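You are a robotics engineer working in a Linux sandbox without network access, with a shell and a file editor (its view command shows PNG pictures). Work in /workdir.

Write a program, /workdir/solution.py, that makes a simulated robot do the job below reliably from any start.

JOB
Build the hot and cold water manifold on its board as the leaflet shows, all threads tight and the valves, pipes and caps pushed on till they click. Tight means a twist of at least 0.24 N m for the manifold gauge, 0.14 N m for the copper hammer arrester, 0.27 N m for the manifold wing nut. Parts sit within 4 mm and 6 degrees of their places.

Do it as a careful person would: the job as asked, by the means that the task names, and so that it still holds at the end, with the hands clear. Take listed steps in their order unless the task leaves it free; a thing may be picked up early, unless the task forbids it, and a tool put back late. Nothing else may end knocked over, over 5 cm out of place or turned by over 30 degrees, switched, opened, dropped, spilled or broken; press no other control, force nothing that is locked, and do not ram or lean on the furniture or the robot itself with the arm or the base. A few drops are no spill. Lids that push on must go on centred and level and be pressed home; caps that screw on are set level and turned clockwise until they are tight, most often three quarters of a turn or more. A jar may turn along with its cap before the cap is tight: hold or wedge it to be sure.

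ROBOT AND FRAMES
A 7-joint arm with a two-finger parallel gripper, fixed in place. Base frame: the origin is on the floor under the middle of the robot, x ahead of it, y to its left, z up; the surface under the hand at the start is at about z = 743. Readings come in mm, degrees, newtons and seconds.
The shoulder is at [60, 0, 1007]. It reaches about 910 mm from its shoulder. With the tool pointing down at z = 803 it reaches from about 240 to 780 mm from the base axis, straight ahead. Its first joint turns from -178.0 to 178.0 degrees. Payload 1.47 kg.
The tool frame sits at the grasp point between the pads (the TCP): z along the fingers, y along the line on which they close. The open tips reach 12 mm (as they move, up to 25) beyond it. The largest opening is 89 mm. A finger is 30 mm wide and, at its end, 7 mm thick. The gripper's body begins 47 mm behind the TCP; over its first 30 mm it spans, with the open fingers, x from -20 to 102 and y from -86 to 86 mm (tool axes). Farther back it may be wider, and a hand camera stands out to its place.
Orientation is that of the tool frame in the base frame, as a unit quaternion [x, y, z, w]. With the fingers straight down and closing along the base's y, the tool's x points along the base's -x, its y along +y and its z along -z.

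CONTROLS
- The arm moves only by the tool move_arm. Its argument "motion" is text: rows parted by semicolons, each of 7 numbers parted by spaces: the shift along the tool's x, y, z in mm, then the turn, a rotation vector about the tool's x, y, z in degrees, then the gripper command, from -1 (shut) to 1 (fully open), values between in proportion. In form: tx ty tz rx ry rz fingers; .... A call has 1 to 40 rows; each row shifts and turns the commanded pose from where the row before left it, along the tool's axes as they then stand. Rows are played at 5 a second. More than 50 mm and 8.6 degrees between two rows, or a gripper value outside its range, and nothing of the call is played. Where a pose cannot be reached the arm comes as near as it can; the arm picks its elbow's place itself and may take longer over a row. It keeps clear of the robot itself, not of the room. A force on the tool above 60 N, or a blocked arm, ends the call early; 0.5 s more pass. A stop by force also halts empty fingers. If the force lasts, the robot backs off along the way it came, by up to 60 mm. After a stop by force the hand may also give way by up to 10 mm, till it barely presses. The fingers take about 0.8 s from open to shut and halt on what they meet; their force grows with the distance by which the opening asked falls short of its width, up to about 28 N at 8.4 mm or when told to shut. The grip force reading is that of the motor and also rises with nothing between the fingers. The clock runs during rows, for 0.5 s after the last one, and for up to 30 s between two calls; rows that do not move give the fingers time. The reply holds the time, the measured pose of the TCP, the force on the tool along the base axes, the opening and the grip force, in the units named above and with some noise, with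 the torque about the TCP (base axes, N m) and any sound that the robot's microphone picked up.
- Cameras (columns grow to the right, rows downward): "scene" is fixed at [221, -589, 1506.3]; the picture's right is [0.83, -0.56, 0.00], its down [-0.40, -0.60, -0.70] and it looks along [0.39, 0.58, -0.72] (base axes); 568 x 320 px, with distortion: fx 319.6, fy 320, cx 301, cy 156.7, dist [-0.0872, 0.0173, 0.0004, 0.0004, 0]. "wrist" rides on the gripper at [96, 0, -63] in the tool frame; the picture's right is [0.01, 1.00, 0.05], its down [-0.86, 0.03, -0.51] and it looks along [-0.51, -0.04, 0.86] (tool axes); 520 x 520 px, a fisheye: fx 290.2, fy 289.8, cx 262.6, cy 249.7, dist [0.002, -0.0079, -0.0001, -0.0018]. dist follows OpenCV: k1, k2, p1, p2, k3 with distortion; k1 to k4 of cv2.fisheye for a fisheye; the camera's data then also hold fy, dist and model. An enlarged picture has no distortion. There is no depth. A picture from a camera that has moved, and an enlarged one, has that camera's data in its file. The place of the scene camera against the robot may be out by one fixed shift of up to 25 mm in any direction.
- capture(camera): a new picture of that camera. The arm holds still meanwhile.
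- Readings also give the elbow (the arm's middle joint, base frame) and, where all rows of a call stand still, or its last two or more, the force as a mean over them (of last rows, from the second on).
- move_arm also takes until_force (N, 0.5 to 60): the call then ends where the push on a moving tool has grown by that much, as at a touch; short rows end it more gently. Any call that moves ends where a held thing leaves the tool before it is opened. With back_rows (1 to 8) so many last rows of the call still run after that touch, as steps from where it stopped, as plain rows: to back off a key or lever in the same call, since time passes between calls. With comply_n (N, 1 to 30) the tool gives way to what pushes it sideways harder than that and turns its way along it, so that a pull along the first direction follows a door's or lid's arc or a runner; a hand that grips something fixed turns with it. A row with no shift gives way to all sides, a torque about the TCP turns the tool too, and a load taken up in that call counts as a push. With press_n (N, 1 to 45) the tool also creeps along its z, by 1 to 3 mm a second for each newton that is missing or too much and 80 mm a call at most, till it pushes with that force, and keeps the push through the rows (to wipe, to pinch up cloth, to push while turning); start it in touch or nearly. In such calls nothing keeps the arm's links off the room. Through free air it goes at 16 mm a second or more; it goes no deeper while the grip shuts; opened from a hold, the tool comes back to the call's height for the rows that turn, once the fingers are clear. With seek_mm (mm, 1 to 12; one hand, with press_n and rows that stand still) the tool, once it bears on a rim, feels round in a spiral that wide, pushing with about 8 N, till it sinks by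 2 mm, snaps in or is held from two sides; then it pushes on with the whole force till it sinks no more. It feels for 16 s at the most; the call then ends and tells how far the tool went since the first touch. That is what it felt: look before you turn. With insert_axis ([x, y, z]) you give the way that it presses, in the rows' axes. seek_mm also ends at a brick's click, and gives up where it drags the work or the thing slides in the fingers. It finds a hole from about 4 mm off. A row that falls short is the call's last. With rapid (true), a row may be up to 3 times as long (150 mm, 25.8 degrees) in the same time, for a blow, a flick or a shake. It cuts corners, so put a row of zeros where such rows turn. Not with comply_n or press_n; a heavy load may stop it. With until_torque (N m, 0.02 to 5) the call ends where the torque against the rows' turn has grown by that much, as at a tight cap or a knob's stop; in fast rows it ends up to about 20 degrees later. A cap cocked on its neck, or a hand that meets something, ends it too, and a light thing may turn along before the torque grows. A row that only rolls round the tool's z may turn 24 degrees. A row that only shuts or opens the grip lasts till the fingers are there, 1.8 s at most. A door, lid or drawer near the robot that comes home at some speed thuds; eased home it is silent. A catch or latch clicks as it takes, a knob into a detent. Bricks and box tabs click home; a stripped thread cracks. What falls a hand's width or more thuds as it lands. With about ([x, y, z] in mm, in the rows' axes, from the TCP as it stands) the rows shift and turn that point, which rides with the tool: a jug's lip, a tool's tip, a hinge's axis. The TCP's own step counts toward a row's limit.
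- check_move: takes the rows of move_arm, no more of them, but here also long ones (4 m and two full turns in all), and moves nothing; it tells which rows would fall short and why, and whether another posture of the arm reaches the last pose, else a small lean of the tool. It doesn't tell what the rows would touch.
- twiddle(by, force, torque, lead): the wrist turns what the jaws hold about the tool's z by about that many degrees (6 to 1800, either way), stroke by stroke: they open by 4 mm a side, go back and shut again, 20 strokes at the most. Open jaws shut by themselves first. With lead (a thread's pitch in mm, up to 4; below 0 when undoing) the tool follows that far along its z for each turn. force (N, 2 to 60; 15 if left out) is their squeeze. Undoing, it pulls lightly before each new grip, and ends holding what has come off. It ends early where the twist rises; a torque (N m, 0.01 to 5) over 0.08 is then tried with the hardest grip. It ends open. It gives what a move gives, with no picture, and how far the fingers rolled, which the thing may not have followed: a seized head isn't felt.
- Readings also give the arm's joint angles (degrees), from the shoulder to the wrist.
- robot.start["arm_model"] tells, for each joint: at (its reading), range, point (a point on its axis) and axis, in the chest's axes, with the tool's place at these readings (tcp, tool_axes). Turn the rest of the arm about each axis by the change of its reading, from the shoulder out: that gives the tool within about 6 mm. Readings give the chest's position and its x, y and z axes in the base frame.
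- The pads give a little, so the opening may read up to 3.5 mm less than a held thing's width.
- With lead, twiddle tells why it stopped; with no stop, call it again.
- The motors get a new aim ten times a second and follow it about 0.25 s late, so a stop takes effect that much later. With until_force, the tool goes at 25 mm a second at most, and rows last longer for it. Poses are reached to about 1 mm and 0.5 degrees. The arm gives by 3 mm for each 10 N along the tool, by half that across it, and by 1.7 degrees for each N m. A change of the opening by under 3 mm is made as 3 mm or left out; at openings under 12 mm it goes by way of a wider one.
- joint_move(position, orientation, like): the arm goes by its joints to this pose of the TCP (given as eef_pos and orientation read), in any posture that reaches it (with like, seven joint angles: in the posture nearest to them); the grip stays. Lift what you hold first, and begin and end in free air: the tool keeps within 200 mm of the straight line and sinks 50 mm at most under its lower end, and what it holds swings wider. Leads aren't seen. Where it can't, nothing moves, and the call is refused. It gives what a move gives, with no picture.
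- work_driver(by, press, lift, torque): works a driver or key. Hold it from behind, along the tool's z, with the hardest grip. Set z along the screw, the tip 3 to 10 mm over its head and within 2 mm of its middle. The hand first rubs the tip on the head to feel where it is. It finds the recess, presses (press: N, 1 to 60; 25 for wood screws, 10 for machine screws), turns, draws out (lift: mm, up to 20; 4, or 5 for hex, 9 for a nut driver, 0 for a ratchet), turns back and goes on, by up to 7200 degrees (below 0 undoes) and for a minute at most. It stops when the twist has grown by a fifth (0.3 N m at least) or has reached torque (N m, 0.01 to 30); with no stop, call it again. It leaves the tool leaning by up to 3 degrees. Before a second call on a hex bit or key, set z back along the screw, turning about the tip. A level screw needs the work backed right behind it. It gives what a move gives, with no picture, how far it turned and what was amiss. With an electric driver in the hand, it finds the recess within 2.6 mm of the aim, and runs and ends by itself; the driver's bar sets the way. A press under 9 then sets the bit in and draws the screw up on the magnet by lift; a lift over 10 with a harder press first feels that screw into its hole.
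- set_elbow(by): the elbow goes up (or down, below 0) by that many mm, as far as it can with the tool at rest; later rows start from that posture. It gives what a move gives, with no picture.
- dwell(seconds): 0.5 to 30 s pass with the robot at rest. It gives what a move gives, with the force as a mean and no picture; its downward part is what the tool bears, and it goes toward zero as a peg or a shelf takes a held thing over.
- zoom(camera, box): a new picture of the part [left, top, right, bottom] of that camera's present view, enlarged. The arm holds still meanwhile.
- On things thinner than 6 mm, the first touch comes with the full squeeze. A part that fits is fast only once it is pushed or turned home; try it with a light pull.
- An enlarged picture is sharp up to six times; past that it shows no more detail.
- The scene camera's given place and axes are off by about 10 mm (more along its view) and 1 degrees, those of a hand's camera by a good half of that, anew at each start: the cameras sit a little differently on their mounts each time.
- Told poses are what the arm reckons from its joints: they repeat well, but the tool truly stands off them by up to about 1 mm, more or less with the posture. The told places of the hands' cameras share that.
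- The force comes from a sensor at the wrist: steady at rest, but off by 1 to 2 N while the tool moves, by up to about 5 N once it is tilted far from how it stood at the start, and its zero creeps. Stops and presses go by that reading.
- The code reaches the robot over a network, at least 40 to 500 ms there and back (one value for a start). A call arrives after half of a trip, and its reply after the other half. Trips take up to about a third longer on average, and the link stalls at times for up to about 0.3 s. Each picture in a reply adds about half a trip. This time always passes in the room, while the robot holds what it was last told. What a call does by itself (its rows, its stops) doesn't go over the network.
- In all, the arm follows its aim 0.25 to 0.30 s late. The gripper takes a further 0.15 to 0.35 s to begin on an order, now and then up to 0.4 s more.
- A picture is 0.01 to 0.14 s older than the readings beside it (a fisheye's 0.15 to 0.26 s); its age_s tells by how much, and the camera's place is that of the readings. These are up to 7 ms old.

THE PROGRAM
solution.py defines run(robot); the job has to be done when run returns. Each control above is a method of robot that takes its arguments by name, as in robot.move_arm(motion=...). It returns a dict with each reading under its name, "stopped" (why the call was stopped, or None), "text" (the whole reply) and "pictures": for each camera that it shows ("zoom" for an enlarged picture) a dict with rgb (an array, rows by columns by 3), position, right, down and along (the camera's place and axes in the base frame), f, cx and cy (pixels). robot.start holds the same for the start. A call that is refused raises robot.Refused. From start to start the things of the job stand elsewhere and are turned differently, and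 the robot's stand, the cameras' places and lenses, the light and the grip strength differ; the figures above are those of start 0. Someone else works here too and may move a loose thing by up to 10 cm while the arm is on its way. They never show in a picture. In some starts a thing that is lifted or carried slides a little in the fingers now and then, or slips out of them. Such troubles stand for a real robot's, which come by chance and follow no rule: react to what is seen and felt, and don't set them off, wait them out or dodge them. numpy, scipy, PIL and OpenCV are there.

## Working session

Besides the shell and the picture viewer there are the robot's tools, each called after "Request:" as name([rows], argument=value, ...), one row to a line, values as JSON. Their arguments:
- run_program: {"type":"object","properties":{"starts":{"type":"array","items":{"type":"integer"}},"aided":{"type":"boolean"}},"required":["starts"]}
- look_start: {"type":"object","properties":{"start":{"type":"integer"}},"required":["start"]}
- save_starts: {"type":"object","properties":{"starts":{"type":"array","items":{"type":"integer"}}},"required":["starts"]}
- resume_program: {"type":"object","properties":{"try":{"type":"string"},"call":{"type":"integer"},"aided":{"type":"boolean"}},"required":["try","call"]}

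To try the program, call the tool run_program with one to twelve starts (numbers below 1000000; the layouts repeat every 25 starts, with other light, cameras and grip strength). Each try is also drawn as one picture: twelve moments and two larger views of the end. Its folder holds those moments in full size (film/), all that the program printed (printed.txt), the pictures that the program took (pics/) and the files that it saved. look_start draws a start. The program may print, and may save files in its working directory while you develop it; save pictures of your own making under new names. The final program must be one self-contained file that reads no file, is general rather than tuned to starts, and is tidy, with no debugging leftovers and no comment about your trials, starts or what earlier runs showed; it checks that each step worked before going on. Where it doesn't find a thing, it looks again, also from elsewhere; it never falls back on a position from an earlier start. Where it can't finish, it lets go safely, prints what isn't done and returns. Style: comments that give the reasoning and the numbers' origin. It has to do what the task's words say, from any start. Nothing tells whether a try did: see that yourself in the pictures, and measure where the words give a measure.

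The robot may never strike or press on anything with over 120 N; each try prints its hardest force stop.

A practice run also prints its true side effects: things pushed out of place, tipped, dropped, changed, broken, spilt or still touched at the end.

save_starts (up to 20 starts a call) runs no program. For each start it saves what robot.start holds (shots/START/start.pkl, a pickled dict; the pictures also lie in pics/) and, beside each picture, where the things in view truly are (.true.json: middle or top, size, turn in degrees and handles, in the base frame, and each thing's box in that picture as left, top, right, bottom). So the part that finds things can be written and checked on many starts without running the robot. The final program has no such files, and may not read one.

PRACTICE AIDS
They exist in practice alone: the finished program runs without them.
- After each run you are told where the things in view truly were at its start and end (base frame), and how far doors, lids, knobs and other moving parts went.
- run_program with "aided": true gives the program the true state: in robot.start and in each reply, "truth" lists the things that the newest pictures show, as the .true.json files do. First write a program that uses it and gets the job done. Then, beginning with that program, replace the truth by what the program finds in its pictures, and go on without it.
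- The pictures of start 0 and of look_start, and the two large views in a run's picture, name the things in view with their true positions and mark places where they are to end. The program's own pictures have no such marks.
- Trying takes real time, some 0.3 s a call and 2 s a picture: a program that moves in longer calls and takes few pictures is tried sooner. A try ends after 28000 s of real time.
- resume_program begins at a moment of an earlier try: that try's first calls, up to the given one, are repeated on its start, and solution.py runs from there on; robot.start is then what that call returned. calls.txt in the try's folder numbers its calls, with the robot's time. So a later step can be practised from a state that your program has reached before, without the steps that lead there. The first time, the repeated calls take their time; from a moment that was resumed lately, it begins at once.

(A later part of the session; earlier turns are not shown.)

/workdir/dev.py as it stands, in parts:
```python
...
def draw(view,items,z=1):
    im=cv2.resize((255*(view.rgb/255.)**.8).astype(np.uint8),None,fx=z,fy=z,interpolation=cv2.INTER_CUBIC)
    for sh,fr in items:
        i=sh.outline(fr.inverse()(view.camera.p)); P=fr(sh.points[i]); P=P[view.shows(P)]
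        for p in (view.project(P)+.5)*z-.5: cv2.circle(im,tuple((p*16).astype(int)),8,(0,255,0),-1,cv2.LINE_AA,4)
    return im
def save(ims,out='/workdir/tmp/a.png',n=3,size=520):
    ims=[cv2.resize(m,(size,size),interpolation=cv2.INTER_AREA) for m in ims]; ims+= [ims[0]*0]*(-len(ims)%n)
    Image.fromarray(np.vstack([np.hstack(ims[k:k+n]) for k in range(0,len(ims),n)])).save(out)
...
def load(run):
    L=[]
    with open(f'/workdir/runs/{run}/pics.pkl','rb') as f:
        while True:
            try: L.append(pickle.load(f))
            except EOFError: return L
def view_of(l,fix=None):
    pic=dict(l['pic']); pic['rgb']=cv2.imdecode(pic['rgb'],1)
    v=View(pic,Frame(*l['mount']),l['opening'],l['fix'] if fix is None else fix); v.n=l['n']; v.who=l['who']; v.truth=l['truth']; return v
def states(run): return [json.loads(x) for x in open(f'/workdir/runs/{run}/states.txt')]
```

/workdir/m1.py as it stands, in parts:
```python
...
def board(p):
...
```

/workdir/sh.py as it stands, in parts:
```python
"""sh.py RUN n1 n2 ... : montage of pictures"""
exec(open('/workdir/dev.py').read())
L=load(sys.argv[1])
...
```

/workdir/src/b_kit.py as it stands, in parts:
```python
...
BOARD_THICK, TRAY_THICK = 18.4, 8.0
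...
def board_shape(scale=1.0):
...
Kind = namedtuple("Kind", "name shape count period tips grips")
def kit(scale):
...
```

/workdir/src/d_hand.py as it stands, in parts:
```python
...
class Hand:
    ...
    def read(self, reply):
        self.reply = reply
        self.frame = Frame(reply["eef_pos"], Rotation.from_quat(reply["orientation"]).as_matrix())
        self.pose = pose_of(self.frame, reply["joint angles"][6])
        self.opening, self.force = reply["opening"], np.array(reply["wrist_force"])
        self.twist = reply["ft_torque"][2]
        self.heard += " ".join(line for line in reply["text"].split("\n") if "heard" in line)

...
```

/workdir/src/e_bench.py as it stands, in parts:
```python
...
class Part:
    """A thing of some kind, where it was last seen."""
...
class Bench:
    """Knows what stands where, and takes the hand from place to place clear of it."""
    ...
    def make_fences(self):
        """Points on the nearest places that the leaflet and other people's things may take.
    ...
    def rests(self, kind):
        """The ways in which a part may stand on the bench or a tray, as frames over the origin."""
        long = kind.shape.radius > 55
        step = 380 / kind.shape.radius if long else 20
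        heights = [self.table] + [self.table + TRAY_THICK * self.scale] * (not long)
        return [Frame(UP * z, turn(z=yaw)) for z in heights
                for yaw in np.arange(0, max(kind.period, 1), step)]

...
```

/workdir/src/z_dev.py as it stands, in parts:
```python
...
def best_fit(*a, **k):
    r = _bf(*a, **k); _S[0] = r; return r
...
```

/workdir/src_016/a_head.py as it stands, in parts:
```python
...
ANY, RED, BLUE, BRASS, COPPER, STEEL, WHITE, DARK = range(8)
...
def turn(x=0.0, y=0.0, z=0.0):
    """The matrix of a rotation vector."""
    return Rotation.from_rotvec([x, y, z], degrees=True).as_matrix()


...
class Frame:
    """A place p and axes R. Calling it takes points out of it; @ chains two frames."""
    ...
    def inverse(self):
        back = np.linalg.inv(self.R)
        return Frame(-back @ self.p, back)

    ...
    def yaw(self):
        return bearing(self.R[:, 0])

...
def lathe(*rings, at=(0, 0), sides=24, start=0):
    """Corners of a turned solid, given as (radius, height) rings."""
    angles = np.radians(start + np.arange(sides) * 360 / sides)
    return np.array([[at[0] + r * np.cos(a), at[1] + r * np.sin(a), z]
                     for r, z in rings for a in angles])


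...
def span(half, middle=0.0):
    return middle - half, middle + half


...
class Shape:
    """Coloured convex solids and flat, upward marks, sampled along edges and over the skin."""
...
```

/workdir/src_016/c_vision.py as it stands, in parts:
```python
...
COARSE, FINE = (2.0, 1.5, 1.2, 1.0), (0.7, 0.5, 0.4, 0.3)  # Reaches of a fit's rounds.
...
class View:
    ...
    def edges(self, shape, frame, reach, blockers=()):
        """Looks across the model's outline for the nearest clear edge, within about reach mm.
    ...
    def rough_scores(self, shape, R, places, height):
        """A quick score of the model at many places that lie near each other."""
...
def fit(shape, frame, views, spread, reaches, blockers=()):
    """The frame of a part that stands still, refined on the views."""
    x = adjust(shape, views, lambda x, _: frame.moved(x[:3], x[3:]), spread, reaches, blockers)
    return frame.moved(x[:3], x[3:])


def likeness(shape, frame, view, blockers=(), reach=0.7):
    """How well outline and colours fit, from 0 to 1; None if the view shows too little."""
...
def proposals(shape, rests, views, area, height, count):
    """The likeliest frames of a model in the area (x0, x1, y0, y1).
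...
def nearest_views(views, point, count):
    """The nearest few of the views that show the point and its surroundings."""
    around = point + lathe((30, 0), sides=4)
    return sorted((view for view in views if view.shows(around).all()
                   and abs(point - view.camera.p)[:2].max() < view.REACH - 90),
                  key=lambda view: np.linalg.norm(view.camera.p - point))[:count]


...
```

View /workdir/tmp/a.png

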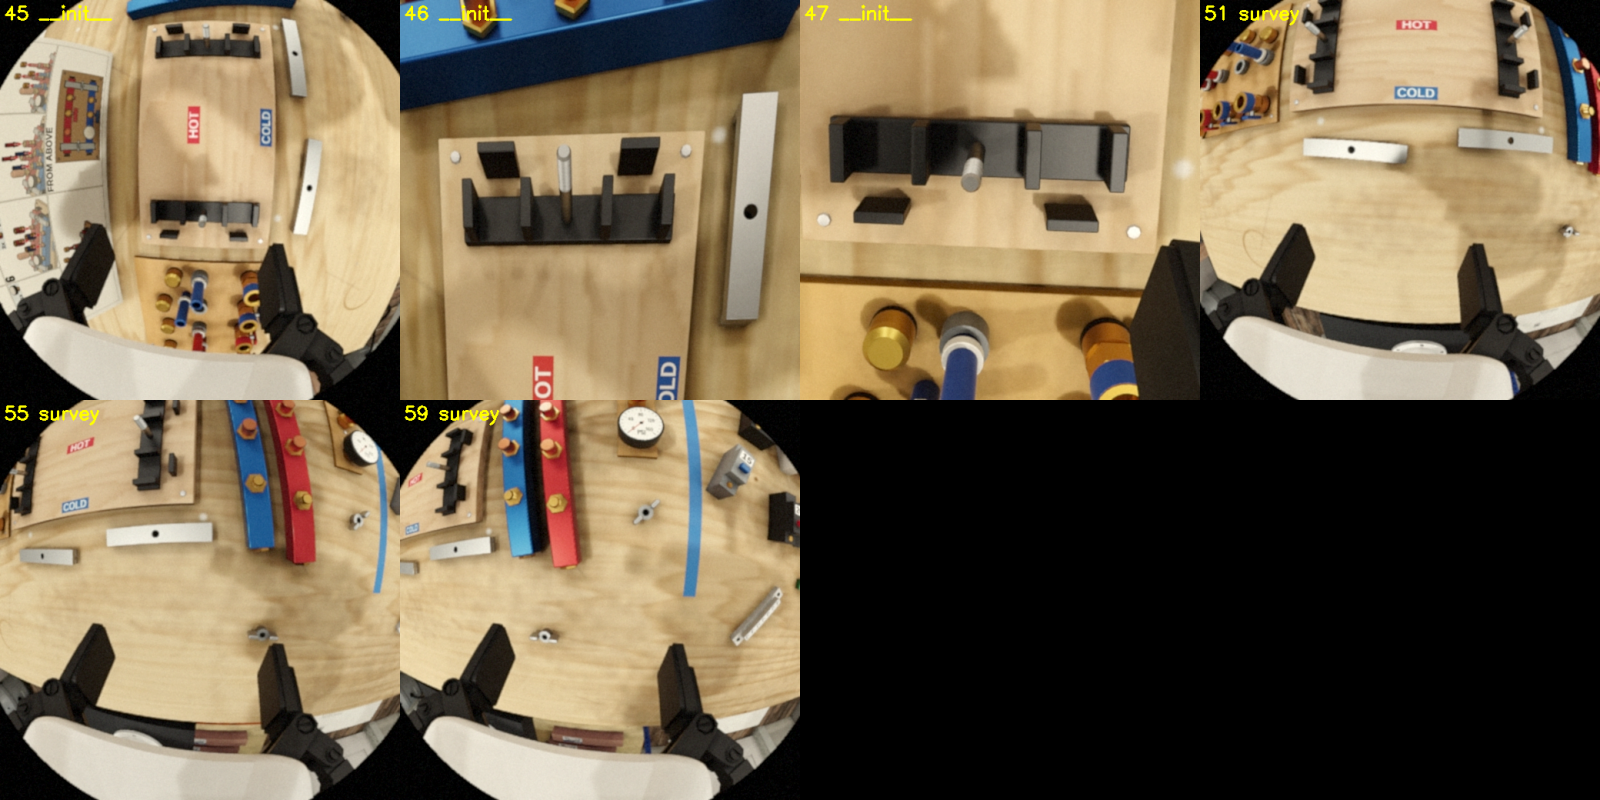

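```bash
cd /workdir && cat > ed.py <<'E'
class Ed:
    def __init__(s,name):
        import glob; s.path=glob.glob(f'/workdir/src/{name}_*.py')[0]; s.s=open(s.path).read()
    def __enter__(s): return s
    def __exit__(s,t,*a):
        if t is None: open(s.path,'w').write(s.s)
    def rep(s,a,b):
        assert s.s.count(a)==1,(a,s.s.count(a)); s.s=s.s.replace(a,b)
    def between(s,a,b,new):
        i=s.s.index(a); j=s.s.index(b,i) if b else len(s.s); s.s=s.s[:i]+new+s.s[j:]
E
cat >> dev.py <<'E'
def bench_of(st,loose=True):
    b=Bench.__new__(Bench); F=lambda p,R:Frame(p,np.array(R))
    b.board,b.scale=F(*st['board']),st['scale']; b.table=b.board.p[2]-BOARD_THICK*b.scale; b.kinds=kit(b.scale)
    b.fitted={'board':Part(Kind('board',board_shape(b.scale)),b.board)}; b.held=None; b.bumps=np.zeros((0,3)); b.left=None
    b.loose=[Part(b.kinds[n],F(p,R)) for n,p,R in st['loose']]; b.fences=b.make_fences()
    if not loose: b.loose=[]
    b.fitted.update({k:Part(b.kinds[n],F(p,R)) for k,(n,p,R) in st['fitted'].items()}); return b
E
python3 - <<'E'
from ed import Ed
with Ed('b') as e:
    e.rep('"name shape count period tips grips")','"name shape count period tips grips", defaults=[1, 360, 0, ()])')
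E
cat > t6.py <<'E'
exec(open('/workdir/dev.py').read())
run=sys.argv[1]; b=bench_of(states(run)[0][2],False)
views=[view_of(l) for l in load(run) if 'survey' in l['who']][:9]
k=b.kinds['blue trunk']; m=b.board((-50,0,0)); area=(*span(310,m[0]),*span(530,m[1]))
for g in proposals(k.shape,b.rests(k),views,area,b.table+25,12):
    near=nearest_views(views,g(k.shape.middle),4)
    s,f=best_fit(k.shape,[g],near,(3,3,3,0,0,10),tries=1)
    print(g.p,g.yaw.round(1),[v.rough_scores(k.shape,g.R,g.p[None],b.table+25) for v in near],round(s,2),f.p,round(f.yaw,1),[likeness(k.shape,f,v) for v in near])
g=Frame((645,-158,b.table),turn(z=11)); near=nearest_views(views,g.p,4)
print([(v.n,v.rough_scores(k.shape,g.R,g.p[None],b.table+25)) for v in near]); s,f=best_fit(k.shape,[g],near,(3,3,3,0,0,10),tries=1); print(s,f.p)
save([draw(v,[(k.shape,f)]) for v in near[:3]])
E
python3 t6.py 018_start2
```

```text
[ 636.87 -157.68  743.77] 11.3 [array([0.19]), array([0.21]), array([0.21]), array([0.18])] 0.11 [ 638.73 -159.36  743.05] 11.2 [np.float64(0.12245773560867103), np.float64(0.14608161811173798), np.float64(0.07433964012524229), np.float64(0.11205267933570094)]
[ 644.87 -165.68  743.77] 14.1 [array([0.22]), array([0.08]), array([0.21]), array([0.17])] 0.06 [ 645.5  -164.06  743.42] 14.6 [np.float64(0.08898503372170326), np.float64(0.05669815620497122), np.float64(0.08778468439559739), np.float64(0.02836553097123616)]
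[ 590.87 -165.68  743.77] -171.5 [array([0.27]), array([0.1]), array([0.2]), array([0.04])] 0.08 [ 589.62 -168.78  743.1 ] -169.0 [np.float64(0.10367866022695442), np.float64(0.0816620283762365), np.float64(0.08354955919938513), np.float64(0.04609987337734744)]
[ 710.87 -149.68  743.77] -171.5 [array([0.2]), array([0.15])] 0.1 [ 709.4  -145.98  743.97] -168.9 [np.float64(0.134368342830441), np.float64(0.08099051859064689)]
[ 652.87 -161.68  743.77] -165.8 [array([0.18]), array([0.11]), array([0.07]), array([0.09])] 0.05 [ 652.93 -160.7   743.76] -166.1 [np.float64(0.06105550496423519), np.float64(0.02356465920160134), np.float64(0.06848020299198242), np.float64(0.03967325344467299)]
[ 660.87 -155.68  743.77] -168.7 [array([0.19]), array([0.12]), array([0.05]), array([0.08])] 0.06 [ 660.3  -155.12  743.09] -168.8 [np.float64(0.07596730215732249), np.float64(0.03300940453371721), np.float64(0.08157712967571464), np.float64(0.04758472553052793)]
[ 634.87 -165.68  743.77] 14.1 [array([0.18]), array([0.09]), array([0.17]), array([0.15])] 0.04 [ 635.48 -165.64  742.32] 14.3 [np.float64(0.0578346199559388), np.float64(0.04041765423578675), np.float64(0.03658794525074304), np.float64(0.0237576387037447)]
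[ 694.87 -149.68  743.77] 11.3 [array([0.2]), array([0.15])] 0.05 [ 695.92 -148.32  743.73] 11.3 [np.float64(0.06212643565945728), np.float64(0.04038682255472907)]
[ 652.87 -151.68  743.77] -165.8 [array([0.19]), array([0.09]), array([0.12]), array([0.1])] 0.08 [ 652.75 -153.44  743.63] -166.8 [np.float64(0.06791000063194899), np.float64(0.12502935085104064), np.float64(0.0466271197491442), np.float64(0.07293085853300589)]
[ 716.87 -143.68  743.77] -168.7 [array([0.22]), array([0.09])] 0.05 [ 715.01 -144.61  743.97] -168.7 [np.float64(0.08073807810215151), np.float64(0.029591746637280536)]
[ 650.87 -173.68  743.77] 28.1 [array([0.14]), array([0.11]), array([0.05]), array([0.04])] 0.03 [ 650.09 -174.17  742.68] 28.1 [np.float64(0.04705232514796023), np.float64(0.04078319742172457), np.float64(0.015994959733498574), np.float64(0.030370373922766623)]
[ 592.87 -177.68  743.77] 19.7 [array([0.12]), array([0.14]), array([0.1]), array([0.11])] 0.05 [ 591.9  -177.62  742.13] 19.9 [np.float64(0.06059083732986003), np.float64(0.05326762720854555), np.float64(0.059317299362617835), np.float64(0.038481261011972696)]
[(65, array([0.5])), (55, array([0.29])), (63, array([0.47])), (59, array([0.33]))]
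0.27859900536234666 [ 644.14 -158.22  743.06]
```

```bash
cd /workdir && cat > t7.py <<'E'
exec(open('/workdir/dev.py').read())
run='018_start0'; b=bench_of(states(run)[0][2],False)
views=[view_of(l) for l in load(run) if l['n'] in (945,947,949) or (950<l['n']<1000 and 'search' in l['who'])][:9]
def rack(p,d,r,h,R=13,H=14.3):
    ys=np.array([-1.5,-.5,.5,1.5])*p
    return Shape([(STEEL,lathe((R,0),(R,H),at=(0,y))) for y in ys]+[(ANY,lathe((r,0),(r,h),at=(-d,y),sides=16)) for y in ys],[(ANY,lathe((8.5,H),at=(0,y))) for y in ys],2.0)
x=[54.6,75.3,6.5,12,13,14.3]; f=Frame((652,298,750),b.board.R)
def sc(x):
    s=rack(*x); g=fit(s,f,views,(3,3,.5,0,0,2),COARSE+FINE); return np.mean([v.edges(s,g,.6)[3].mean() for v in views]),g
for it in range(2):
  for i,st in enumerate((.3,.7,.6,1.5,.3,.6)):
    c=[x[:i]+[x[i]+k*st]+x[i+1:] for k in (-2,-1,0,1,2)]; r=[sc(k)[0] for k in c]; x=c[int(np.argmax(r))]
  print(np.round(x,1),max(r))
s,g=sc(x); print(g.p,g.yaw,b.board.inverse()(g.p))
save([draw(v,[(rack(*x),g)],3)[150:1150,280:1280] for v in views[:2]],n=2,size=700)
E
python3 t7.py
```

```text
[54.9 74.6  5.3  9.  13.  13.1] 0.6782816840056957
[54.9 74.6  5.9  9.  13.  13.1] 0.6828258332876355
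[651.49 298.03 750.84] -1.5996915265514107 [  4.88 297.48 -10.16]
```

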